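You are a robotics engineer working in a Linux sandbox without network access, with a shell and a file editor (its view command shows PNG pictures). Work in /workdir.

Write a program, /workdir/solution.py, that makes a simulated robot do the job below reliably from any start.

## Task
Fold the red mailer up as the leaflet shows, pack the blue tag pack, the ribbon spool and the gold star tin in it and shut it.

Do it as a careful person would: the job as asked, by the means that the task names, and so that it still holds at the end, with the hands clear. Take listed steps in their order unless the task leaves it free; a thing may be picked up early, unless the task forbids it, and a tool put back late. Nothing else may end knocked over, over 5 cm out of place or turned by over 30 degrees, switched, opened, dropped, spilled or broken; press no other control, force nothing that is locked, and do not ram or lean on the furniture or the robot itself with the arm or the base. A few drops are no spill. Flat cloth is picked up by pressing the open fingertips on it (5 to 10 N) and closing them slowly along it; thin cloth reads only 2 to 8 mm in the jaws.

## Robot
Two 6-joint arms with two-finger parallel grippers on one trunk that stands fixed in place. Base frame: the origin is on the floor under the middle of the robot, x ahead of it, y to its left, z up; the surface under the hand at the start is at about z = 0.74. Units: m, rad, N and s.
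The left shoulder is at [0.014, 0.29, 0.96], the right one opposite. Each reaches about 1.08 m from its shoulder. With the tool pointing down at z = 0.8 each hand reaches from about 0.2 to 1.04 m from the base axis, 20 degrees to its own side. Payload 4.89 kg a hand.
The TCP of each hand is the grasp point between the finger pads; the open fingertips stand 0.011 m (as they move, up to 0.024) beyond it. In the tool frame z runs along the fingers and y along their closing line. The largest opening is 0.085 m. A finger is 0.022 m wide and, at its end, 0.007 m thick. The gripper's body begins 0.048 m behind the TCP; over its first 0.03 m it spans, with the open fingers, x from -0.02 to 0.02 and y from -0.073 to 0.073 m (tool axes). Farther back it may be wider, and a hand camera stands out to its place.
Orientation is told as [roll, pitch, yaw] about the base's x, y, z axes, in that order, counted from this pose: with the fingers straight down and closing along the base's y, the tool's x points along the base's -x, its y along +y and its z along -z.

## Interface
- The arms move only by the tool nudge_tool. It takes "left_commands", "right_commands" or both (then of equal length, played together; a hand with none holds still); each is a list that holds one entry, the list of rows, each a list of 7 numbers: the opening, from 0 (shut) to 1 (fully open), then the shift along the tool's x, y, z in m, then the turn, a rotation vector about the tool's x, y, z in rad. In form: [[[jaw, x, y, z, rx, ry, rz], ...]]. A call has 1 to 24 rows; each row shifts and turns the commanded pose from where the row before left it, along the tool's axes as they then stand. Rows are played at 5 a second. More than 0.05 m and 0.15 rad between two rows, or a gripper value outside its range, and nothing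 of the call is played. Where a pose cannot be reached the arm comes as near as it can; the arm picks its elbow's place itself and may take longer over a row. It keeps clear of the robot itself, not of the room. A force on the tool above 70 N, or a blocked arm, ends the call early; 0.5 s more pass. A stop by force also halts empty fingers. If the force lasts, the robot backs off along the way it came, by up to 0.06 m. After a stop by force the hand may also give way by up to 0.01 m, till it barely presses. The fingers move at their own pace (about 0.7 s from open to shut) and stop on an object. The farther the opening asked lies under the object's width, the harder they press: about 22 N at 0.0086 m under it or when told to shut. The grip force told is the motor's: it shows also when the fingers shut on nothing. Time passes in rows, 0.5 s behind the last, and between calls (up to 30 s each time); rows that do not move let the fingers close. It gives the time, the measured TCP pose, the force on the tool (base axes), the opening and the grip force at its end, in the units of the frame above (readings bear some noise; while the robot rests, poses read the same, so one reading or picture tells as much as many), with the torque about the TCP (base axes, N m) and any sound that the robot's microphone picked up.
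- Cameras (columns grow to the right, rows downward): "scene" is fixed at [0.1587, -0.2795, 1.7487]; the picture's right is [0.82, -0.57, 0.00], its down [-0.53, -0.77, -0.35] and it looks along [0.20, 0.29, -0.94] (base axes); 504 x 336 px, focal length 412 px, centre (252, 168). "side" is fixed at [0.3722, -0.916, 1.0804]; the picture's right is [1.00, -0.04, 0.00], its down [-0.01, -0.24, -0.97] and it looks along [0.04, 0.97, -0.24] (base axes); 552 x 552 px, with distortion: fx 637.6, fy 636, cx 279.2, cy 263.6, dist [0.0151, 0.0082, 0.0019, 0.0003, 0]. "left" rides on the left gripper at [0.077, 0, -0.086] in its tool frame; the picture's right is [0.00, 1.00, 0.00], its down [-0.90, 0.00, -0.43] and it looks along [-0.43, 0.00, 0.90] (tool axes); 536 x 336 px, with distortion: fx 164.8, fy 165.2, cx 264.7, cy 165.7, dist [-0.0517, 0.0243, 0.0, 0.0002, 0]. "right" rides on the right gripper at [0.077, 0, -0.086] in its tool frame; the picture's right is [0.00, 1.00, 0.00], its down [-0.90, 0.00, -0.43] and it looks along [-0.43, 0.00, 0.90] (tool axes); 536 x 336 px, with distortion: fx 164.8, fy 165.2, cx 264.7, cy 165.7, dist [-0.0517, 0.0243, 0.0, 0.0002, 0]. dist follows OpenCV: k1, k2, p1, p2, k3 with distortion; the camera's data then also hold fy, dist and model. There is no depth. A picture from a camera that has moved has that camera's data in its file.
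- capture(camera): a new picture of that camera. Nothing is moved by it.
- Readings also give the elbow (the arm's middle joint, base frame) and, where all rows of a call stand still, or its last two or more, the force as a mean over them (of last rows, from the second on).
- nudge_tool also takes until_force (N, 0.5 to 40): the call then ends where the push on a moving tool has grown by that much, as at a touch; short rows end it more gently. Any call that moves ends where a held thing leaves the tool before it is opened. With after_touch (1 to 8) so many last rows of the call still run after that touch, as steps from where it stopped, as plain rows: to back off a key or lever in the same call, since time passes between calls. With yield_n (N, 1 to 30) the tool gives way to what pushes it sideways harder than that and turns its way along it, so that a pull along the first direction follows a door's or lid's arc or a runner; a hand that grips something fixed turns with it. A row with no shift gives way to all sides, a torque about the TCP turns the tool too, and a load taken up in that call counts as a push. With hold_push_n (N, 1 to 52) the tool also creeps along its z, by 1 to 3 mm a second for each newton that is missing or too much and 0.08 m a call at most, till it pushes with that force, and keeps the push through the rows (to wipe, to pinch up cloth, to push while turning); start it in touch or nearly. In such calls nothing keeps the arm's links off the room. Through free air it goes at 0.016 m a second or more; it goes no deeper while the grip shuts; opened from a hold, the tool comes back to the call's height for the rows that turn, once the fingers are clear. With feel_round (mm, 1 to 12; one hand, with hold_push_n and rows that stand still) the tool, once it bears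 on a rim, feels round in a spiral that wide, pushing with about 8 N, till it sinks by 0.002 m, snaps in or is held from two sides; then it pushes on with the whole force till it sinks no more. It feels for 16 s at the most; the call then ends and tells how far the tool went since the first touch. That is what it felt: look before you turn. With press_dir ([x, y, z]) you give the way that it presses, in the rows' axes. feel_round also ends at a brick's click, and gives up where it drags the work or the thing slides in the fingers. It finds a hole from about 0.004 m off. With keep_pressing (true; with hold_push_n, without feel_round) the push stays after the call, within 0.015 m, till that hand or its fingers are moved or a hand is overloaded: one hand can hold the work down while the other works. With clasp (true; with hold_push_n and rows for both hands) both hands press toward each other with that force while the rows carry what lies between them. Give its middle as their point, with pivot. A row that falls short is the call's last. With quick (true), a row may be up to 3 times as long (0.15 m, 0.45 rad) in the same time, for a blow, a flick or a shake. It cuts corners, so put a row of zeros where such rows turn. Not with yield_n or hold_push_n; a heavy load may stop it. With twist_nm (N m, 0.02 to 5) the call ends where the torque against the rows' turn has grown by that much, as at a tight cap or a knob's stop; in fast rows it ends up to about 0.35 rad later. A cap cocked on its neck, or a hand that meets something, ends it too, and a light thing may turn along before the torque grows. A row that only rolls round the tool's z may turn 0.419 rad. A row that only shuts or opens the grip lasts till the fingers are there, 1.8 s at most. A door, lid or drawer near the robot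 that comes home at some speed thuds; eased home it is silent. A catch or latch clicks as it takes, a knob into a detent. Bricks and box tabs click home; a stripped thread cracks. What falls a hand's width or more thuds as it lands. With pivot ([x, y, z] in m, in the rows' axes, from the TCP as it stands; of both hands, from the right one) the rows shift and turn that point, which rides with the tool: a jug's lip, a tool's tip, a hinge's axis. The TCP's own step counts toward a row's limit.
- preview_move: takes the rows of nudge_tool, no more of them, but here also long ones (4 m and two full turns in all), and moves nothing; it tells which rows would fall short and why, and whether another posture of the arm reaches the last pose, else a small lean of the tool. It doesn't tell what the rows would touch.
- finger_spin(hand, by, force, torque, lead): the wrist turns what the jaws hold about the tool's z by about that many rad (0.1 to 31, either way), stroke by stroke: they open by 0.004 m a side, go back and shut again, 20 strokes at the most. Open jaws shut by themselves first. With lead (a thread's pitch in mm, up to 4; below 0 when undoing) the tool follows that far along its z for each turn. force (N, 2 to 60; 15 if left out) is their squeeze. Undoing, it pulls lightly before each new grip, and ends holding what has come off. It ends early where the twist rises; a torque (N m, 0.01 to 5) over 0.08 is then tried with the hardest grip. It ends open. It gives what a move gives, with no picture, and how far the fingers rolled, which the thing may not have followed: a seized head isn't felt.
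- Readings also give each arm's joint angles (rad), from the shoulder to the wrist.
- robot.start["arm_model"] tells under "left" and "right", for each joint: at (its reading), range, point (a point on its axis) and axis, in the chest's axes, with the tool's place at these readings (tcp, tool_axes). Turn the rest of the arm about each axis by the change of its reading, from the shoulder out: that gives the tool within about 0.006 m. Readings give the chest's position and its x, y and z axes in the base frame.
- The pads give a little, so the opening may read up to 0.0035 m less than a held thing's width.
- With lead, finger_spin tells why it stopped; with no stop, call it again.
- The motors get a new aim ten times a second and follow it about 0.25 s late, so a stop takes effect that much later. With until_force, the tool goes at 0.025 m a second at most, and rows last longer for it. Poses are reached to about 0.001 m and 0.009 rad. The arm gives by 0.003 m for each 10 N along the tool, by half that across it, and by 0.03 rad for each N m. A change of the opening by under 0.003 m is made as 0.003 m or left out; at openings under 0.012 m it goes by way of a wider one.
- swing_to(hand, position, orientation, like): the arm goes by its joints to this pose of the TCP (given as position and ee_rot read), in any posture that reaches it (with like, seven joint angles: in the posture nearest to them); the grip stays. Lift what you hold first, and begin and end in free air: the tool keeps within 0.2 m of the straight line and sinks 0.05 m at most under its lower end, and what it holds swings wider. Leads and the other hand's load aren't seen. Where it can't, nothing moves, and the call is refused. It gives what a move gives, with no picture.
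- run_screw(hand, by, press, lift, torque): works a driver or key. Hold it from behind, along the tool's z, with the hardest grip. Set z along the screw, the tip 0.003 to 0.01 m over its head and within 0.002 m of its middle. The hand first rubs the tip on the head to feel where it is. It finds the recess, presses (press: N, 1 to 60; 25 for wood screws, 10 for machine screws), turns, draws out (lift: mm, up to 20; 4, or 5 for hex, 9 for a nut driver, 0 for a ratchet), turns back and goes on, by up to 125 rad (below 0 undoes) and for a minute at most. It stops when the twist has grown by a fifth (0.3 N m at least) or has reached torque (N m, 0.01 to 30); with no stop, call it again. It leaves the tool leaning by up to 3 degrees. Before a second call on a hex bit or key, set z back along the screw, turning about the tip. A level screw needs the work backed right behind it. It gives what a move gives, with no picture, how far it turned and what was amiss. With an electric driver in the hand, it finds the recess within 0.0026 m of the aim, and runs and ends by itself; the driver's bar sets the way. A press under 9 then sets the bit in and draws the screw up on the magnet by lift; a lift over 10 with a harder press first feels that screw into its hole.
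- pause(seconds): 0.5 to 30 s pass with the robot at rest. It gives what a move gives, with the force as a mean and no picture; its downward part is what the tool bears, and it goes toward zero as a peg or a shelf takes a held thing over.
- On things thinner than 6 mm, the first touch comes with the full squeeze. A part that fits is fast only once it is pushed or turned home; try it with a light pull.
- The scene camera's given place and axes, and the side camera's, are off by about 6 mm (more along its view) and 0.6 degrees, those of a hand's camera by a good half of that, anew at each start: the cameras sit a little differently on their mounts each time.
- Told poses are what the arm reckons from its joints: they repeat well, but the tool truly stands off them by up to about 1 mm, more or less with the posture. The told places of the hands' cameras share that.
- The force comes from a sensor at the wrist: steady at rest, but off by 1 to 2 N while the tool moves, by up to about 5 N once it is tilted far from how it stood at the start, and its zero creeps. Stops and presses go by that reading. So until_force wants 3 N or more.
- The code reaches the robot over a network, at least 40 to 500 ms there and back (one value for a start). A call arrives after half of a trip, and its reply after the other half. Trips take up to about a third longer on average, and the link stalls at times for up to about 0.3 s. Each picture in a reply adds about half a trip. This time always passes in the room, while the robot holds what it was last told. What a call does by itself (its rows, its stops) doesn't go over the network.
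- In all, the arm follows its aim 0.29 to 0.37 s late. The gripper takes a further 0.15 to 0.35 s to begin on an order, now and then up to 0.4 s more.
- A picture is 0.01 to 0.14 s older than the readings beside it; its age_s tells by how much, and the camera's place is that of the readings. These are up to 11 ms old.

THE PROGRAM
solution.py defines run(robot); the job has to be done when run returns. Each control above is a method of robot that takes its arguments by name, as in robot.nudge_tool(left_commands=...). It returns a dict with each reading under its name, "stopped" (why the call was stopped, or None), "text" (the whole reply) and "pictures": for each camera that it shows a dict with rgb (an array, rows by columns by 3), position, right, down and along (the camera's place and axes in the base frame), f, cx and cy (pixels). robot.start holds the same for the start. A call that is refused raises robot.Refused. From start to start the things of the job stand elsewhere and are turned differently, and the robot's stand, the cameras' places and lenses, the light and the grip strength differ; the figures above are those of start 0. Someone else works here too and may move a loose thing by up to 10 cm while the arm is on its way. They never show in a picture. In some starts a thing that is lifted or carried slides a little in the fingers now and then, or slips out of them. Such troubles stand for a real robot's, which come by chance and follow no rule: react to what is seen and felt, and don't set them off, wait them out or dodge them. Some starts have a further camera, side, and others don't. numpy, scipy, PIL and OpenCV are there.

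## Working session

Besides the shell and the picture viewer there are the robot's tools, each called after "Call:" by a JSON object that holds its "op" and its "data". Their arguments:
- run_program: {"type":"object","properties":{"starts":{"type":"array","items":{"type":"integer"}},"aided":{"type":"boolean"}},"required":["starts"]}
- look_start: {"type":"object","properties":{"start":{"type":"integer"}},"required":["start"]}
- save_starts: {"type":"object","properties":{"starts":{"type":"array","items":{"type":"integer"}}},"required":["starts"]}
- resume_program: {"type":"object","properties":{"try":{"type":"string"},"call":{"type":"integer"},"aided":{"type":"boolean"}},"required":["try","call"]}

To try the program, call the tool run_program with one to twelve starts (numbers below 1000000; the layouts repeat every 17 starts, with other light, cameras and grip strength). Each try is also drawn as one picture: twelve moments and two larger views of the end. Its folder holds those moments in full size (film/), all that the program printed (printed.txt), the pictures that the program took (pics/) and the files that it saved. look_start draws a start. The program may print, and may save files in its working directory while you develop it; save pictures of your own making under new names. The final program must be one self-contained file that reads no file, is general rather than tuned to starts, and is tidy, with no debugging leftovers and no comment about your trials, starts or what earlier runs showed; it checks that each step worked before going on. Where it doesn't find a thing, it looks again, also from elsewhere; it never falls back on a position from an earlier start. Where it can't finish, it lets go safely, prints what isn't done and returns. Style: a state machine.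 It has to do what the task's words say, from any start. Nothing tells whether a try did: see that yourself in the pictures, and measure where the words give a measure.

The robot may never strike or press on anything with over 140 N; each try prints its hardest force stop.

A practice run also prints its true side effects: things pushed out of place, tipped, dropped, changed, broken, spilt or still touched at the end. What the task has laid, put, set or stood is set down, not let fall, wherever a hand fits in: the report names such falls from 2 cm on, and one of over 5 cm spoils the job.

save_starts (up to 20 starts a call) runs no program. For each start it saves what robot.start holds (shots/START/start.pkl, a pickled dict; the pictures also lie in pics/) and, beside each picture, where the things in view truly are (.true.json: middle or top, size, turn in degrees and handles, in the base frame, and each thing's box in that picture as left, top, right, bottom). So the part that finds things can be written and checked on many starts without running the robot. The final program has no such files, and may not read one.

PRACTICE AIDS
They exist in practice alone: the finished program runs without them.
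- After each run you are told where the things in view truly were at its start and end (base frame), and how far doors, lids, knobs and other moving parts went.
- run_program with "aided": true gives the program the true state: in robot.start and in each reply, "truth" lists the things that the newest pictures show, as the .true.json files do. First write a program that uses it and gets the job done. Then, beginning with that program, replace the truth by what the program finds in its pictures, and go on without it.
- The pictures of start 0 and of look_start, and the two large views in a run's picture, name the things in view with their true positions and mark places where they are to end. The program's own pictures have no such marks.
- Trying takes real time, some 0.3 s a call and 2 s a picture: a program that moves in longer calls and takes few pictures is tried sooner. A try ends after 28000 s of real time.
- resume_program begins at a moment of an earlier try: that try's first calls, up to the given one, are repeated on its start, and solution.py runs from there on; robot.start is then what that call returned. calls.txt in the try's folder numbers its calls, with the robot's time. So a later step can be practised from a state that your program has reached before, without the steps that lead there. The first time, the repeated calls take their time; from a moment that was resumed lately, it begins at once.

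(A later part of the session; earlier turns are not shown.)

```bash
cd /workdir && cat dev/src/60_job.py
```

```text
# --------------------------------------------------------------------- the state machine

class Job(Bench):
    """Each state does one step, checks it and returns the next state with its arguments."""

    ATTEMPTS = 8

    def __init__(self, robot):
        super().__init__(robot)
        self.visits = Counter()
        self.overview = []
        self.table = None
        self.route = []
        self.lid_hand = LEFT
        self.goods = {}
        self.packed = {}
        self.packing = False

    def run(self, state=('search',)):
        while state:
            self.attempt = self.visits[state]
            self.visits[state] += 1
            label = ' '.join([state[0].replace('_', ' ')] + [HAND.get(a, a) for a in state[1:]])
            if self.attempt == self.ATTEMPTS:
                self.let_go()
                print(f'Not done: "{label}" and the steps after it.')
                return
            print(label)
            try:
                state = self.step(state)
            except Setback as setback:
                print(f'  setback: {setback}')
                self.let_go()
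        print('The mailer is folded, packed and shut.')

    def step(self, state):
        return getattr(self, state[0])(*state[1:])

    def face(self, x, y):
        """Lays the next moves out around a point of the table, square to the robot."""
        self.arms.frame = turn(Z, -90), vec(np.clip(x, 540, 700), np.clip(y, -150, 250), 0)

    def on_free_table(self, points):
        """Which points a hand may go down to: not in or behind the mailer, not by the furniture."""
        if not self.packing:
            return True
        (axes, origin), (table, corner) = frame_of(self.shape), self.table
        x, y, _ = np.moveaxis((points - origin) @ axes, -1, 0)
        back, left = np.moveaxis((points[..., :2] - corner) @ table, -1, 0)
        beside = (np.abs(x) > SIDE_X + 15) & (y < 130) | (y < -WALL_Y - 15)
        return beside & (back > -20) & (left > 50) & (left < TABLE_WIDTH - 50)

    def spot_goods(self, pictures):
        """Notes where the unpacked goods are and returns the names of those in sight."""
        seen = {}
        for name in GOODS.keys() - self.packed.keys():
            foot, score = self.eyes.find_good(pictures, GOODS[name], self.on_free_table)
            if score > 0.1:
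                seen[name] = foot
        self.goods.update(seen)
        return seen.keys()

    def search(self):
        """Finds the flat blank, from new viewpoints if need be."""
        if self.attempt:
            self.face(560, (0, 100, 250, -150)[self.attempt % 4])
            self.arms.glide_both({side: [parked(side)] for side in HAND})
            pictures = self.pictures()
        else:
            self.face(560, 100)
            pictures = [Picture(c, self.arms.robot.start['pictures'][c]) for c in CAMERAS]
        self.overview = pictures
        self.shape = self.eyes.find_blank(pictures)
        self.spot_goods(pictures)
        expect(self.eyes.agreement(pictures, self.shape) > 0.5, 'no flat blank in sight')
        return 'survey',

    def survey(self):
        """Views the blank from several poses, which also calibrates the cameras."""
        axes, origin = frame_of(self.shape)
        self.face(*(origin + 100 * axes[:, 1])[:2])
        pictures = []
        for left, right in zip(surveying(LEFT), surveying(RIGHT)):
            self.arms.glide_both({RIGHT: [right], LEFT: [left]})
            pictures += self.pictures(('left', 'right'))
        pictures += self.pictures(('scene',))
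        self.shape = self.eyes.find_blank(pictures[-3:])
        shape, doubt = self.eyes.refine(pictures, self.shape, [], learn=True)
        expect(min(self.eyes.agreement([p], shape) for p in pictures[:-1]) > 0.7
               and max(doubt.values()) < 2, 'the views of the blank disagree')
        self.adopt(shape)
        self.spot_goods(pictures[2:])
        pictures += self.overview
        self.table = self.eyes.find_table(pictures)
        self.route = self.eyes.find_route(pictures, shape, self.table, self.goods.values(),
                                          self.arms.shoulder(LEFT))
        return 'raise_lid',

    def choose_flap_edge(self):
        """The hand that reaches the flap's edge, that edge, and the other hand's tool axes."""
        for x, lean in ((15, 0), (50, 12)):
            for side in (LEFT, RIGHT):
                edge = Edge((side * x, WALL_Y + DEPTH + LID), Y, FLAP, side * X, side * lean)
                if self.arms.reaches(side, [edge.finger(edge.point(0, FLAP + 20) + z * Z, 25.5)
                                            for z in (150, 0)]):
                    return side, edge, leaning(-side, 42 - lean, 2 * lean)
        raise Setback('the flap is out of reach')

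    def raise_lid(self):
        """Lifts the lid by its flap, slides the blank to the work place, creases the back wall."""
        arms = self.arms
        if self.attempt:
            self.look({'back wall': (0, 0, 100), 'flap': (0, 0, 60)})
            if self.shape['back wall'] > 38:
                return 'set_wall', 'back wall'
        side, edge, bracing = self.choose_flap_edge()
        self.lid_hand, far = side, 131 if side == LEFT else 110
        arms.glide_both({-side: [Pose(vec(-side * 20, 185, 120), bracing, 0)],
                         side: [Pose(vec(side * 60, 270, 150), edge.axes, 25.5)]})
        self.look()
        self.pin(-side, (-side * 20, 185), bracing)
        if self.shape['flap'] < 15:
            self.crease(side, edge)
        self.take_edge(side, edge)
        self.unpin()
        self.pin(-side, (-side * 20, 20), bracing, 20)
        arms.move(side, [carrying_lid(edge, a) for a in range(4, 61, 7)])
        self.expect_card(side)
        if side == LEFT:
            self.follow_route()
        arms.move(side, [carrying_lid(edge, a) for a in (50, 40, 32)])
        self.unpin()
        self.pin(-side, (-side * 160, 0), leaning(-side, 32), 35)
        self.holder = -side, 'strip'
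        arms.move(side, [carrying_lid(edge, a) for a in (*range(40, far + 1, 7), far, far)])
        self.expect_card(side)
        arms.wait(3)
        arms.move(side, [carrying_lid(edge, a) for a in np.linspace(far - 8, 0.63 * far, 6)])
        arms.grip(side, 42)
        here = arms.pose(side)
        arms.glide(side, [Pose(here.tip - 50 * here.axes[:, 2]), Pose(vec(side * 170, -20, 280))])
        self.park(side)
        self.look({'back wall': (0, 0.55 * far, 100), 'flap': (-10, 12, 60)})
        expect(self.shape['back wall'] > 38, 'the back wall did not stay up')
        return 'set_wall', 'back wall'

    def slide(self):
        """Slides the mailer to the work place by its side strips."""
        goal = self.route[-1]
        self.clear()
        self.look()
        for side in HAND:
            self.pin(side, (side * 150, 0), leaning(side, 32), 18)
        self.follow_route()
        self.arms.glide_both({side: [Pose(self.arms.pose(side).tip + 32 * Z)] for side in HAND})
        self.holder = None
        self.clear()
        self.look()
        miss = goal - [self.shape[name] for name in PLACE]
        if np.hypot(*miss[:2]) + 3 * abs(wrap(miss[2])) > 15 and self.attempt < 2:
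            self.route = [goal]
            return 'slide',
        return 'raise_front',

    def follow_route(self):
        """Both hands take the mailer along from place to place."""
        while self.route:
            shape = dict(self.shape, **dict(zip(PLACE, self.route[0])))
            (axes, origin), target = self.arms.frame, frame_of(shape)[1]
            shift, swing = (target - origin) @ axes, wrap(shape['yaw'] - self.shape['yaw'])
            count = int(np.linalg.norm(shift) / 15 + abs(swing) / 4) + 2
            moves = [(turn(Z, k * swing), k * shift) for k in np.arange(1, count + 1) / count]
            poses = {side: self.arms.pose(side) for side in HAND}
            self.arms.move_both({
                side: [Pose(spin @ pose.tip + step, spin @ pose.axes) for spin, step in moves]
                for side, pose in poses.items()})
            self.adopt(shape)
            del self.route[0]

    def set_wall(self, wall):
        """Bends the back or front wall far over, so that it springs back to upright."""
        end = BACK if wall == WALL[BACK] else FRONT
        side, arms = self.lid_hand if end == BACK else RIGHT, self.arms
        self.hold(-side, 'strip')
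        if end == BACK:
            x = 15 if side == LEFT else 50
            behind = WALL_Y + 75 + 193 * max(0, cos(self.shape[wall]))
            way_in = [(215, -20, 150), (215, behind, 130), (x, behind, 125), (x, 110, 100)]
            way_out = [(x, 90, 100), (x, 140, 130), (215, 140, 140), (215, -20, 160)]
        else:
            x = 35
            way_in = [(170, -150, 150), (x, -150, 90), (x, -145, 45), (x, -110, 45)]
            way_out = [(x, -80, 64), (x, -85, 110), (150, -90, 150)]

        def at(angle):
            return Pose(vec(side * x, end * (WALL_Y + 6 + 60 * cos(angle)),
                            HALF_CARD + 60 * sin(angle)))

        axes = leaning(side, 0, 0, side * X)
        way_in, way_out = ([Pose(vec(*point) * (side, 1, 1), axes, 0) for point in way]
                           for way in (way_in, way_out))
        arms.glide(side, way_in[:-1])
        arms.move(side, way_in[-1:], step=20)
        overbend = np.linspace(136, 168 + 2 * min(self.attempt, 3), 18)
        arms.move(side, [at(a) for a in (*range(92, 135, 7), *overbend)], step=15)
        arms.wait(4)
        arms.glide(side, [at(a) for a in range(160, 90, -10)] + way_out)
        self.park(side)
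        self.shape.update({ear_name(half, end): -38.0 for half in HAND})
        self.look({wall: (40, 93, 110)})
        expect(self.shape[wall] > 87, f'the {wall} leans out')
        if end == FRONT:
            return 'fold_ears', RIGHT
        return ('slide',) if self.route else ('raise_front',)

    def raise_front(self):
        """Creases the front wall and pushes it up."""
        side, arms = RIGHT, self.arms
        if self.attempt:
            self.look({'front wall': (0, 0, 80)})
        self.hold(-side, 'floor')
        edge = Edge((side * 35, -WALL_Y), -Y, FRONT_HEIGHT, side * X)
        arms.glide(side, [Pose(vec(side * 190, -150, 150), edge.axes, 25.5),
                          Pose(vec(side * 35, -150, 90))])
        if self.shape['front wall'] < 15:
            self.crease(side, edge)
        self.push_up(side, edge, 100)
        tip = arms.pose(side).tip
        arms.glide(side, [Pose(tip - 35 * Y), Pose(tip + vec(0, -45, 50)),
                          Pose(vec(side * 150, -90, 150))])
        self.park(side)
        self.look({'front wall': (0, 58, 80)})
        expect(self.shape['front wall'] > 40, 'the front wall did not stay up')
        return 'set_wall', 'front wall'

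    def fold_ears(self, side):
        """Turns both ears of one side in, past square for their spring."""
        arms = self.arms
        self.hold(-side, 'inside')
        for end in (BACK, FRONT):
            arms.glide(side, [Pose(vec(side * 172, end * 20, 95), leaning(side, 35)),
                              Pose(vec(side * 172, end * 130, 55)),
                              Pose(vec(side * 118, end * 130, 14), leaning(side, 47))])
            arms.move(side, [poking_ear(side, end, a) for a in (*range(-20, 146, 11), 152)],
                      step=15)
            arms.wait(4)
            arms.glide(side, [poking_ear(side, end, a) for a in (135, 115, 95, 75)]
                       + [Pose(poking_ear(side, end, 75).tip + vec(side * 45, 0, 25))])
        self.park(side)
        ears = [ear_name(side, end) for end in WALL]
        self.look(dict.fromkeys(ears, (-50, 88, 110)))
        expect(min(self.shape[ear] for ear in ears) > 60, 'an ear sticks out')
        self.shape.update(dict.fromkeys(ears, 88.0))
        return ('fold_ears', LEFT) if side == RIGHT else ('raise_side', LEFT)

    def raise_side(self, side):
        """Creases the inner wall, then lifts the outer wall by it."""
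        arms, outer, inner = self.arms, part(side, 'outer'), part(side, 'inner')
        if self.attempt:
            self.look({outer: (0, 0, 70), inner: (0, 0, 70)})
        self.hold(-side, 'inside')
        if self.shape[outer] < 25:
            edge = Edge((side * INNER_X, SIDE_GRIP_Y), side * X, INNER_HEIGHT, -Y)
            arms.glide(side, [Pose(vec(side * 235, -20, 100), edge.axes, 25.5)])
            if self.shape[inner] < 15:
                self.crease(side, edge)
            self.take_edge(side, edge)
            arms.move(side, [carrying_side(side, a, 80 + a / 8)
                             for a in (*range(16, 87, 7), 86, 86)])
            self.expect_card(side)
            arms.glide(side, [carrying_side(side, *pose) for pose in (
                (86, 90, 32, 21), (86, 90, 32, 21), (70, 85, 45, 25), (55, 80, 60, 25),
                (45, 70, 85, 30))], step=15)
            self.park(side)
            self.look({outer: (0, 42, 70), inner: (0, 26, 70)})
            expect(self.shape[outer] > 25, 'the outer wall did not stay up')
        return 'roll_side', side

    def roll_side(self, side):
        """Rolls the inner wall over the ears and presses its tabs into the floor's slots."""
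        arms = self.arms
        outer, rim, inner = (part(side, name) for name in ('outer', 'rim', 'inner'))
        if self.attempt:
            self.look({outer: (10, 45, 95), rim: (0, 0, 60), inner: (0, 30, 130)})
        self.hold(-side, 'inside')
        x = (SIDE_X + 80 * cos(self.shape[outer]) + 22
             + INNER_HEIGHT * cos(self.shape[outer] + self.shape[rim] + self.shape[inner]))
        arms.glide(side, [straddling_side(side, (x + 56, z), (x, z + 28)) for z in (120, 52)])
        arms.move(side, [straddling_side(side, (182, 38), (135, 78)),
                         straddling_side(side, (137, 36), (100, 88))], step=15)
        arms.move(side, [straddling_side(side, (116, 47), (80, 98)),
                         rolling(side, 50, 42, 60, 0)], step=10)
        arms.move(side, [rolling(side, angle, 42, height, forward) for angle, height, forward in (
            (65, 60, 5), (80, 59, 11), (95, 57, 17), (110, 53, 22), (122, 49, 25))])
        arms.move(side, [rolling(side, *pose) for pose in (
            (135, 45, 44), (141, 46, 41), (147, 47, 38), (152, 48, 35), (157, 49, 33),
            (161, 50, 30), (165, 51, 28), (168, 52, 26), (171, 53, 24))])
        arms.move(side, [Pose(vec(side * 90, 20, z), leaning(side, 0, 25), 13.6)
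                         for z in (26, 26, 26, 20)])
        arms.clicks = 0
        arms.press(side, 15, 6)
        for _ in range(3):
            arms.grip(side, 0, 5)
            arms.press(side, 45, 6)
            arms.press(side, 45, 8, gap=17)
            if arms.clicks:
                break
        tip = arms.pose(side).tip
        arms.glide(side, [Pose(tip + 30 * Z, None, 30)])
        arms.glide(side, [Pose(tip + 110 * Z)])
        self.park(side)
        self.look({outer: (30, 90, 95), rim: (0, 90, 95), inner: (20, 90, 130)})
< truncated lines 313-363 >
...e {good.name} is not under the finger')
        arms.press(side, 6, 4)
        arms.press(side, 6, 4, toward=goal)
        tip = arms.pose(side).tip
        arms.glide(side, [Pose(tip - 100 * axes[:, 2])])
        return 2 * HALF_CARD + THICKNESS * (tip[2] > 1.9 * THICKNESS)

    def tick_off(self, side, good):
        """Checks that a good lies in the mailer and returns the state that comes next."""
        found = self.find_packed(side, good)
        expect(found, f'the {good.name} is not in the mailer')
        self.packed[good.name] = found
        return {PACK: ('make_room',), SPOOL: ('pack', TIN.name), TIN: ('fold_wing', LEFT)}[good]

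    def find_packed(self, side, good, level=2 * HALF_CARD):
        """Looks into the mailer; gives the good's place and turn there, or None."""
        self.arms.glide(side, [Pose(vec(0, -20, 135), leaning(side, 0), OPEN)])
        (axes, origin), picture = self.arms.frame, self.arms.picture(HAND[side])
        near = self.eyes.find_inside(picture, good, self.shape)
        if near is None:
            return None
        foot, yaw = self.eyes.fit_good(picture, good, near, level)
        return *((foot - origin) @ axes)[:2], yaw - self.shape['yaw']

    def make_room(self):
        """Slides the tag pack toward the left wall, to make room for the round goods."""
        side, arms = RIGHT, self.arms
        self.park(-side)
        found = self.find_packed(side, PACK)
        expect(found, f'the {PACK.name} is not in sight')
        x, y, yaw = found
        half = (PACK.width * abs(cos(yaw)) + PACK.length * abs(sin(yaw))) / 2
        if x - half < 8 - ROOM_X or x + half > 15 or self.attempt > 1:
            return 'pack', SPOOL.name
        y, axes = np.clip(y, -10, 6), leaning(side, 0, PACK.lean)
        arms.glide(side, [Pose(vec(x + half + 18, y, z), axes, 0) for z in (120, 30)])
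        arms.move(side, [Pose(vec(x + half + 18, y, 8))], step=5, until_force=6)
        arms.move(side, [Pose(vec(2 * half + 12 - ROOM_X, y, arms.pose(side).tip[2]))], step=6)
        arms.glide(side, [Pose(vec(x + half, y, 25)), Pose(vec(0, -8, 110))])
        return 'make_room',

    def look_for(self, good):
        """Looks down where the good was last seen, then all round the mailer."""
        axes, origin = frame_of(self.shape)
        spots = [(330, -120), (-330, -120), (0, -170), (400, -20), (-400, -20)]
        if good.name in self.goods:
            seen = (self.goods[good.name] - origin) @ axes
            spots.insert(0, np.clip(seen[:2], (-400, -180), (400, -20)))
        for x, y in spots:
            side = RIGHT if x > -40 else LEFT
            path = [Pose(vec(x, y, 200), leaning(side, 0), OPEN)]
            if self.arms.reaches(side, path):
                self.arms.glide(side, path)
                pictures = self.pictures((HAND[side], 'scene'))
                if good.name in self.spot_goods(pictures):
                    return self.eyes.fit_good(pictures[0], good, self.goods[good.name], BOARD)
                self.park(side)
        raise Setback(f'the {good.name} is not in sight')

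    def approach(self, good):
        """Hovers over a good until a close picture shows it right under the fingers."""
        foot, yaw = self.look_for(good)
        side = None
        for _ in range(4):
            side, heading = self.choose_grasp(good, foot, yaw, side)
            self.arms.glide(side, self.way_to(side, good, foot, heading)[:-1])
            aimed, picture = foot, self.arms.picture(HAND[side])
            near, score = self.eyes.find_good([picture], good, self.on_free_table,
                                              foot[:2] - 170, foot[:2] + 170)
            expect(score > 0.07, f'the {good.name} is no longer there')
            foot, yaw = self.eyes.fit_good(picture, good, near, BOARD)
            twist = 0 if good.round else wrap(yaw - heading, 180)
            if np.linalg.norm((foot - aimed)[:2]) < 15 and abs(twist) < 15:
                return side, foot, heading + twist, picture
        raise Setback(f'the {good.name} does not stay in one place')

    def gripping(self, side, good, foot, heading):
        """The open hand round a good that lies at a point of the table."""
        axes, origin = frame_of(self.shape)
        tool = turn(Z, wrap(heading - self.shape['yaw'])) @ leaning(side, 0, good.lean)
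        return Pose((foot - origin) @ axes + good.grip, tool, good.width + 13)

    def way_to(self, side, good, foot, heading):
        """From above, to a hover over a good and on to its grip."""
        grip, tip = self.gripping(side, good, foot, heading), self.arms.pose(side).tip
        x, y, _ = grip.tip
        return [Pose(vec(*tip[:2], max(tip[2], 130))), Pose(vec(x, min(y, -60), 140)),
                Pose(grip.tip + 125 * Z, grip.axes, OPEN), Pose(grip.tip + 60 * Z), grip]

    def choose_grasp(self, good, foot, yaw, side):
        """The hand and heading that reach a good with most room for the fingers."""
        axes, origin = frame_of(self.shape)

        def wall_room(heading):
            ends = foot + np.outer((70, -70), turn(Z, heading)[:, 0])
            return (np.abs((ends - origin) @ axes)[:, :2] - (95, 63)).max(axis=1)

        def awkwardness(heading):
            ends = np.outer((1, -1), turn(Z, heading)[:, 0])
            cost = abs(wrap(heading - self.shape['yaw'])) / 90
            for name, other in self.goods.items():
                if name != good.name and name not in self.packed:
                    gaps = np.linalg.norm(foot + ends * (good.width / 2 + 16) - other, axis=1)
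                    cost += np.maximum(GOODS[name].length / 2 + 10 - gaps, 0).sum()
            return cost + np.maximum(20 - wall_room(heading), 0).sum()

        headings = self.shape['yaw'] + np.arange(0, 360, 30) if good.round else (yaw, yaw + 180)
        headings = [heading for heading in headings if wall_room(heading).min() > 0]
        near = RIGHT if (foot - origin) @ axes[:, 0] > -40 else LEFT
        for hand in [side] if side else (near, -near):
            if hand == near and not side:
                self.park(-hand)
            elif not side:
                self.stand_off(-hand)
            for heading in sorted(headings, key=awkwardness):
                *way, grip = self.way_to(hand, good, foot, heading)
                spare = Pose(grip.tip - vec(0, 8, 20), None, OPEN)
                if self.forearm_room(hand, grip) > 100 and self.arms.reaches(hand, [*way, spare]):
                    return hand, heading
        raise Setback(f'the {good.name} is out of reach')

    def forearm_room(self, side, pose):
        """How far the forearm's low end keeps from the furniture beside the table."""
        (axes, origin), (table, corner) = self.arms.frame, self.table
        shoulder = self.arms.shoulder(side)
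        x, y = (axes @ (pose.tip - WRIST * pose.axes[:, 2]) + origin)[:2] - shoulder
        radius = np.sqrt(max(x * x + y * y - WRIST_OFFSET ** 2, 0))
        bearing = np.degrees(np.arctan2(y, x) - side * np.arctan2(WRIST_OFFSET, radius))
        end = shoulder + (radius - WRIST_LINK) * vec(cos(bearing), sin(bearing))
        back, left = (end - corner) @ table
        return np.hypot(max(0, FREE_FRONT - back), max(0, min(left, TABLE_WIDTH - left)))

    def stand_off(self, side):
        """Raises a hand high before its shoulder, so that the other can work on its side."""
        axes, origin = self.arms.frame
        tip = (vec(*self.arms.shoulder(side), 520) + 400 * X - origin) @ axes
        self.arms.glide(side, [Pose(self.arms.pose(side).tip + 100 * Z),
                               Pose(tip, leaning(side, 0))])

    def pick(self, good):
        """Feels for the surface beside a good, grips the good just above it and lifts it."""
        arms = self.arms
        side, foot, heading, picture = self.approach(good)

        def at(level):
            return self.gripping(side, good, vec(*foot[:2], level), heading)

        arms.glide(side, [at(55), at(28)])
        arms.move(side, [at(-6)], step=2.5, until_force=4)
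        level = arms.pose(side).tip[2] - at(-3).tip[2]
        if level > BOARD + 5:
            arms.press(side, 6, 8, gap=OPEN)
            raise Setback(f'a finger came down on something by the {good.name}; spread it away')
        foot, _ = self.eyes.fit_good(picture, good, foot, level)
        arms.glide(side, [at(level)])
        self.close_on(side, good)
        self.load = side, at(level).tip, at(level).axes
        arms.glide(side, [Pose(at(z).tip) for z in (25, 100)], step=20, laden=True)
        self.expect_good(side, good)
        return side

    def close_on(self, side, good):
        """Shuts the fingers no further than it takes to hold a good, since a carton crushes."""
        here = self.arms.pose(side)
        for gap in good.width - good.bite - 0.4 * np.arange(6):
            self.arms.move(side, [here._replace(gap=gap + 4)] * 4 + [here._replace(gap=gap)] * 5)
            if self.arms.holds(side, 0.8):
                break
        self.expect_good(side, good)

    def expect_good(self, side, good):
        expect(self.arms.holds(side) and abs(self.arms.width(side) - good.width) < 5,
               f'the {good.name} is not in the hand')

    def above_spot(self, side, good, height, forward=0):
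        """The hand over a good's spot, or over the spool if that has ended up in the way."""
        axes, spot = leaning(side, 0, good.lean), good.spot
        if SPOOL.name in self.packed:
            x, y, _ = self.packed[SPOOL.name]
            if np.hypot(x - spot[0], y - spot[1]) < 45:
                spot = vec(np.clip(x, -20, 20), np.clip(y, -25, 0), spot[2] + THICKNESS)
        return Pose(spot + good.grip - forward * Y - axes[:, 2] * height / cos(good.lean), axes)

    def carry(self, side, good):
        over, x = self.above_spot(side, good, 100), self.arms.pose(side).tip[0]
        self.arms.glide(side, [Pose(vec(np.clip(x, -215, 215), -40, 110), over.axes), over],
                        laden=True)

    def set_down(self, side, good):
        """Lowers a good till it touches, a little further forward if it meets another good."""
        arms, above = self.arms, partial(self.above_spot, side, good)
        for forward in (0, 3, 6):
            arms.glide(side, [above(22, forward)], laden=True)
            self.expect_good(side, good)
            arms.move(side, [above(-5, forward)], step=4, until_force=4, laden=True)
            if arms.pose(side).tip[2] < above(12).tip[2]:
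                break
        arms.grip(side, good.width + 6, 5)
        self.load = None
        arms.glide(side, [above(100, forward)], step=20)

    def fold_wing(self, side):
        """Folds a wing of the lid nearly flat, so that it springs back to square."""
        arms, wing = self.arms, part(side, 'wing')
        self.hold(-side, 'astride')
        arms.glide(side, [Pose(vec(side * 162, 95, 200), leaning(side, 38)),
                          poking_wing(side, 0, 14)])
        arms.move(side, [poking_wing(side, a)
                         for a in (0, 8, 16, 24, 32, *range(45, 151, 15), 160, 168, 174)])
        arms.wait(5)
        arms.glide(side, [poking_wing(side, a) for a in (155, 135, 115, 95, 75)]
                   + [Pose(poking_wing(side, 75).tip + vec(side * 35, -30, 50))])
        self.park(side)
        self.clear()
        self.look({wing: (0, 95, 115)})
        expect(self.shape[wing] > 86, 'the wing stands too wide')
        return ('fold_wing', RIGHT) if side == LEFT else ('bend_flap',)

    def bend_flap(self):
        """Bends the flap square by a pinch; its spring has to hold the lid shut later."""
        side, arms = RIGHT, self.arms
        self.hold(-side, 'rim')
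        start = self.shape['flap']

        def at(angle, gap=0, radius=44):
            ridge = LID_HINGE + vec(side * 20, 0, LID)
            return pinching(ridge, Y, 90 + angle, radius, -side * X, gap)

        over = at(start, 60, 90)
        arms.glide(side, [over._replace(tip=vec(side * 150, 20, 285)), over, at(start, 60)])
        arms.move(side, [at(start, gap) for gap in (42, 25, 8, 0, 0, 0, 0)])
        self.expect_card(side)
        arms.move(side, [at(a) for a in (*np.linspace(start, 88, 7), 88, 88, 88)])
        arms.glide(side, [at(a) for a in (75, 62, 52)] + [at(52, 34)] * 4
                   + [at(46, 34, 95), Pose(vec(side * 170, -30, 270))])
        self.park(side)
        self.look({'flap': (0, 45, 70)})
        expect(self.shape['flap'] > 32, 'the flap did not stay bent')
        return 'shut_lid',

    def tuck_flap(self, side, lid):
        """Lowers the lid with the flap held in, so that it passes inside the front wall."""
        arms, first = self.arms, bending_flap(side, lid, 25)
        arms.glide(side, [Pose(vec(side * 170, -30, 285)),
                          first._replace(tip=vec(*first.tip[:2], 285)), first])
        path = [bending_flap(side, lid, a) for a in (40, 55, 70, 80, 90, 99, 107, 107, 107, 107)]
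        arms.move(side, path + [lowering_lid(side, a, 108, 15, 40)
                                for a in range(2, 23, 4) if a > lid])
        jammed = arms.move(side, [lowering_lid(side, *pose) for pose in (
            (28, 113, 20, 39), (34, 117, 25, 38), (40, 121, 30, 37), (46, 123, 35, 36),
            (52, 124, 40, 34), (56, 124, 42, 32), (60, 124, 44, 30), (64, 121, 45, 28),
            (68, 116, 45, 26)) if pose[0] > lid], until_force=14)
        expect(not jammed, 'the lid jams')

    def shut_lid(self):
        """Tucks the flap in, unless it is in already, and presses the lid home."""
        side, arms = RIGHT, self.arms
        if self.attempt:
            self.view_lid(self.shape['lid'])
        self.hold(-side, 'rim')
        path = [pressing_lid(side, *pose) for pose in (
            (69, 45, (55, 5)), (72, 40, (60, 0)), (76, 35, (60, -5)), (80, 30, (60, -8)),
            *((lid, 25, (60, -10)) for lid in (85, 88, 90, 92, 94, 96)))]
        if self.shape['lid'] < 58:
            self.tuck_flap(side, self.shape['lid'])
        else:
            arms.glide(side, [path[0]._replace(tip=path[0].tip + 60 * Z)])
        arms.move(side, path, until_force=15)
        arms.wait(8)
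        tip = arms.pose(side).tip
        arms.glide(side, [Pose(tip + 40 * Z), Pose(tip + vec(side * 100, 0, 100))])
        return 'inspect',

    def view_lid(self, expected):
        """Measures the lid from low at both sides, where its rise shows against the table."""
        self.clear()
        self.arms.glide_both({side: [Pose(vec(side * 140, -10, 110), leaning(side, 52))]
                              for side in HAND})
        self.arms.wait(3)
        self.look({'lid': (0, expected, 92), 'flap': (20, 90, 110)})
        self.clear()

    def inspect(self):
        """With the hands off it, the lid has to stay down."""
        self.view_lid(90)
        return None if self.shape['lid'] > 83 else ('shut_lid',)


def run(robot):
    Job(robot).run()
```

```bash
cd /workdir && sed -n 308,368p dev/src/60_job.py; cat dev/tail.py
```

```text
        tip = arms.pose(side).tip
        arms.glide(side, [Pose(tip + 30 * Z, None, 30)])
        arms.glide(side, [Pose(tip + 110 * Z)])
        self.park(side)
        self.look({outer: (30, 90, 95), rim: (0, 90, 95), inner: (20, 90, 130)})
        expect(self.shape[outer] > 80, 'the side wall sprang open')
        locked = {outer, rim, inner, *(ear_name(side, end) for end in WALL)}
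        self.shape.update(dict.fromkeys(locked, 90.0))
        return ('raise_side', RIGHT) if side == LEFT else ('pack', PACK.name)

    def pack(self, name):
        """Picks one good up and sets it down on the mailer's floor."""
        good, self.packing = GOODS[name], True
        self.clear()
        self.look()
        if self.attempt and self.find_packed(RIGHT, good):
            return 'reseat', name
        side = self.pick(good)
        self.carry(side, good)
        self.set_down(side, good)
        return self.tick_off(side, good)

    def reseat(self, name):
        """Takes up a good that has fallen into the mailer and sets it down at its spot."""
        side, good, arms = RIGHT, GOODS[name], self.arms
        self.clear()
        self.look()
        found = self.find_packed(side, good)
        if not found:
            return 'pack', name
        if self.attempt > 4:
            print(f'  the {name} stays in the mailer as it fell')
            return self.tick_off(side, good)
        level = self.draw_to_spot(side, good, vec(*found[:2]))
        found = self.find_packed(side, good, level)
        expect(found and abs(found[0] - good.spot[0]) < 7, f'the {name} did not follow the finger')
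        x, y, yaw = found
        twist = 0 if good.round else np.clip(wrap(yaw, 180), -30, 30)
        tip, axes = vec(x, y, level) + good.grip, turn(Z, twist) @ leaning(side, 0, good.lean)
        arms.glide(side, [Pose(tip - back * axes[:, 2], axes, good.width + 8) for back in (110, 75)])
        blocked = arms.move(side, [Pose(tip)], step=3, until_force=5)
        expect(not blocked, f'no room for the fingers beside the {name}')
        self.close_on(side, good)
        self.load = side, tip, axes
        arms.glide(side, [Pose(tip - 24 * axes[:, 2])], laden=True)
        self.set_down(side, good)
        return self.tick_off(side, good)

    def draw_to_spot(self, side, good, place):
        """Draws a good toward its spot under the shut fingers; gives the level that it lies on."""
        arms, axes, reach = self.arms, leaning(side, 0, 10), ((-42, -25), (42, 20))
        start = np.clip(place, *reach)
        goal = np.clip(start + good.spot[:2] - place, *reach)
        arms.glide(side, [Pose(vec(*start, z), axes, 0) for z in (125, 65)])
        touched = arms.move(side, [Pose(vec(*start, 12))], step=3, until_force=4)
        expect(touched, f'the {good.name} is not under the finger')
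        arms.press(side, 6, 4)
        arms.press(side, 6, 4, toward=goal)
        tip = arms.pose(side).tip
        arms.glide(side, [Pose(tip - 100 * axes[:, 2])])
        return 2 * HALF_CARD + THICKNESS * (tip[2] > 1.9 * THICKNESS)


# ======================================================================= dev only
import pickle, glob, time, os
np.set_printoptions(precision=1, suppress=True, linewidth=250)
SHORT = {'front wall': 'F', 'back wall': 'B', 'lid': 'lid', 'flap': 'tk'}
TRUE = {'front wall': 'front wall', 'back wall': 'back wall', 'lid': 'lid', 'flap': 'tuck flap'}
for _s in ('right', 'left'):
    for _k, _t, _c in (('wing', 'lid wing', 'w'), ('back ear', 'back ear', 'be'), ('front ear', 'front ear', 'fe'),
                       ('outer', 'outer wall', 'o'), ('rim', 'wall top', 't'), ('inner', 'inner wall', 'i')):
        SHORT[f'{_s} {_k}'] = _s[0].upper() + _c; TRUE[f'{_s} {_k}'] = f'{_s} {_t}'
LOG = open('log.txt', 'w', buffering=1)
_print = print
def print(*a): _print(*a); _print(*a, file=LOG)
def log(*a): _print(*a, file=LOG)
class Spy:
    def __init__(s, robot, n=0):
        s.r, s.n, s.start, s.Refused, s.truth, s.job, s.prev, s.prevg = robot, n, robot.start, robot.Refused, {}, None, {}, {}
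        s.note(robot.start)
    def note(s, L): s.truth.update({t['name']: t for t in L.get('truth', [])})
    def true(s):
        d = {k: s.truth['red mailer ' + v]['now'] for k, v in TRUE.items() if 'red mailer ' + v in s.truth}
        if 'red mailer' in s.truth:
            m = s.truth['red mailer']; d.update(x=m['centre'][0] * 1e3, y=m['centre'][1] * 1e3, yaw=m['yaw'])
        return d
    def __getattr__(s, name):
        def f(**kw):
            import sys
            fr = sys._getframe(1); fault = None
            while fr and not isinstance(fr.f_locals.get('self'), Bench): fr = fr.f_back
            if fr and name == 'nudge_tool':
                SEEN[fr.f_code.co_name] += 1; fault = FAULTS.get((fr.f_code.co_name, SEEN[fr.f_code.co_name]))
            if fault is not None:
                for h in ('left_commands', 'right_commands'):
                    if h in kw: kw[h] = [[[1, 0, 0, 0, 0, 0, 0]] * 4] if fault == 'open' else [kw[h][0][:fault]]
            s.n += 1; L = getattr(s.r, name)(**kw); s.note(L)
            if fault is not None: L = dict(L, stopped='injected fault')
            if name == 'preview_move': log(f'#{s.n} preview', L['text'][:150].replace('\n', ' ')); return L
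            fr = sys._getframe(1); where = []
            while fr and len(where) < 1:
                if isinstance(fr.f_locals.get('self'), Bench): where.append(f'{fr.f_code.co_name}:{fr.f_lineno}')
                fr = fr.f_back
            t = f'#{s.n} {where[0] if where else ""}'
            if name == 'capture':
                if os.path.exists('/workdir/dev/pt.py'): pickle.dump((kw['camera'], s.truth), open(f'truth_{s.n}.pkl', 'wb'))
                t = None
            else:
                A, o = s.job.arms.frame; t += f" t{L['time']:.0f}"
                for h in ('left', 'right'):
                    if h + '_commands' in kw or name == 'pause':
                        R = Rotation.from_euler('xyz', L[h + '_ee_rot']).as_matrix() @ HANGING; w = L[h + '_grip_width'] * 1e3
                        tip = (np.array(L[h + '_position']) * 1e3 - TABLE + R[:, 2] * overhang(w) - o) @ A
                        F = np.array(L[h + '_contact_force']) @ A
                        t += f" {h[0]}({tip[0]:.1f},{tip[1]:.1f},{tip[2]:.1f})" + (f" F({F[0]:.0f},{F[1]:.0f},{F[2]:.0f})" if np.abs(F).max() > 2 else '') + (f" w{w:.1f} g{L[h + '_grasp_force']:.1f}" if w > .4 else '')
                st = L['stopped'] or ''
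                t += ' TOUCH' if 'as much as was asked' in st else ' LEFT' if 'held thing left' in st else ' ' + st[:150] if st else ''
                t += ''.join(' !' + l[:200] for l in L['text'].split('\n') if 'hear' in l or 'out of reach' in l)
            d = s.true(); ch = ''
            for k, v in d.items():
                if abs(v - s.prev.get(k, 0)) >= 1.5: ch += f' {SHORT.get(k, k)}={v:.0f}'; s.prev[k] = v
            if s.job and s.job.shape:
                A, o = frame_of(s.job.shape)
                for g in GOODS:
                    if g in s.truth:
                        c = np.array(s.truth[g]['centre']) * 1e3 - TABLE
                        if np.linalg.norm(c - s.prevg.get(g, c + 9)) > 2:
                            s.prevg[g] = c; q = (c - o) @ A; ch += f" {g.split()[-1]}({q[0]:.0f},{q[1]:.0f},{q[2]:.0f}" + (f" tilt{s.truth[g]['tilt']}" if s.truth[g]['tilt'] else '') + ')'
            if t or ch: log(t or f'#{s.n}', '>>' + ch if ch else '')
            return L
        return f
class DevJob(Job):
    def step(self, state):
        spy = self.arms.robot; d = {k: v for k, v in self.__dict__.items() if k not in ('arms', 'eyes', 'step', 'ATTEMPTS', 'overview')}
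        d['visits'] = self.visits - Counter([state])
        a = {k: v for k, v in self.arms.__dict__.items() if k != 'robot'}; a['aim'] = {k: tuple(v) for k, v in a['aim'].items()}
        a['reading'] = {k: v for k, v in a['reading'].items() if k != 'pictures'}
        pickle.dump((state, d, a, self.eyes.mounts, spy.truth), open(f'state_{spy.n}.pkl', 'wb'))
        log(f'=== {state} after call {spy.n}')
        nxt = super().step(state)
        return FAULTS.pop(state[0], nxt)
    def adopt(self, shape):
        super().adopt(shape); d = self.arms.robot.true()
        log(f'   saw', ' '.join(f"{SHORT.get(k, k)}={shape[k]:.0f}" + (f"({shape[k] - d[k]:+.1f})" if k in d else '') for k in (*PLACE, *getattr(self.eyes, 'free', ()))), 'agree %.2f' % getattr(self.eyes, 'agreed', 0))
_agreement = Eyes.agreement
def _agree(self, *a): self.agreed = _agreement(self, *a); return self.agreed
Eyes.agreement = _agree
_refine = Eyes.refine
def _refinew(self, p, shape, folds, **k): self.free = folds; return _refine(self, p, shape, folds, **k)
Eyes.refine = _refinew
_find, _fit = Eyes.find_good, Eyes.fit_good
def _true(g): 
    t = SPY[0].truth.get(g.name); return (np.array(t['centre']) * 1e3 - TABLE - 8 * Z, t['yaw']) if t else (np.zeros(3), 0)
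def _findw(self, p, g, *a):
    r = _find(self, p, g, *a); e = (r[0] - _true(g)[0])[:2]
    if np.linalg.norm(e) > 12 or r[1] < 0.13 or len(p) == 1: log(f'   find {g.colour} score {r[1]:.2f} err', e.round(), [q.camera for q in p])
    return r
def _fitw(self, p, g, *a):
    r = _fit(self, p, g, *a); c, yaw = _true(g); log(f'   fit {g.colour} err', r[0] - c, '' if g.round else round(wrap(r[1] - yaw, 90), 1)); return r
Eyes.find_good, Eyes.fit_good = _findw, _fitw
_table, _room = Eyes.find_table, Eyes.find_route
def _tablew(self, p): A, c = r = _table(self, p); log('   table', c, round(np.degrees(np.arctan2(A[1, 0], A[0, 0])))); return r
def _roomw(self, *a): r = _room(self, *a); log('   room', r); return r
Eyes.find_table, Eyes.find_route = _tablew, _roomw
SPY = []; SEEN = Counter()
_low = lowering_lid
def lowering_lid(side, lid, flap, *a): return _low(side, lid, flap + FAULTS.get('flap', 0) * (SPY[0].job.attempt == 0) * np.clip((lid - 22) / 18, 0, 1), *a)
def run(robot):
    spy = Spy(robot, RESUME[1] if RESUME else 0); state = ('search',)
    if RESUME:
        state, d, a, mounts, spy.truth = pickle.load(open(glob.glob(f'/workdir/runs/{RESUME[0]:03d}_*{RESUME[2]}')[0] + f'/state_{RESUME[1]}.pkl', 'rb'))
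        spy.start = dict(a['reading'], **robot.start); job = DevJob(spy); job.__dict__.update(d); job.eyes.mounts = mounts
        job.arms.__dict__.update(a, aim={k: Pose(*v) for k, v in a['aim'].items()})
    else: job = DevJob(spy)
    spy.job = job; SPY.append(spy)
    if STOP:
        step = job.step
        job.step = lambda st: None if st[0] == STOP or ' '.join(map(str, st)) == STOP else step(st)
    if ONCE: job.ATTEMPTS = ONCE
    job.run(state)
```

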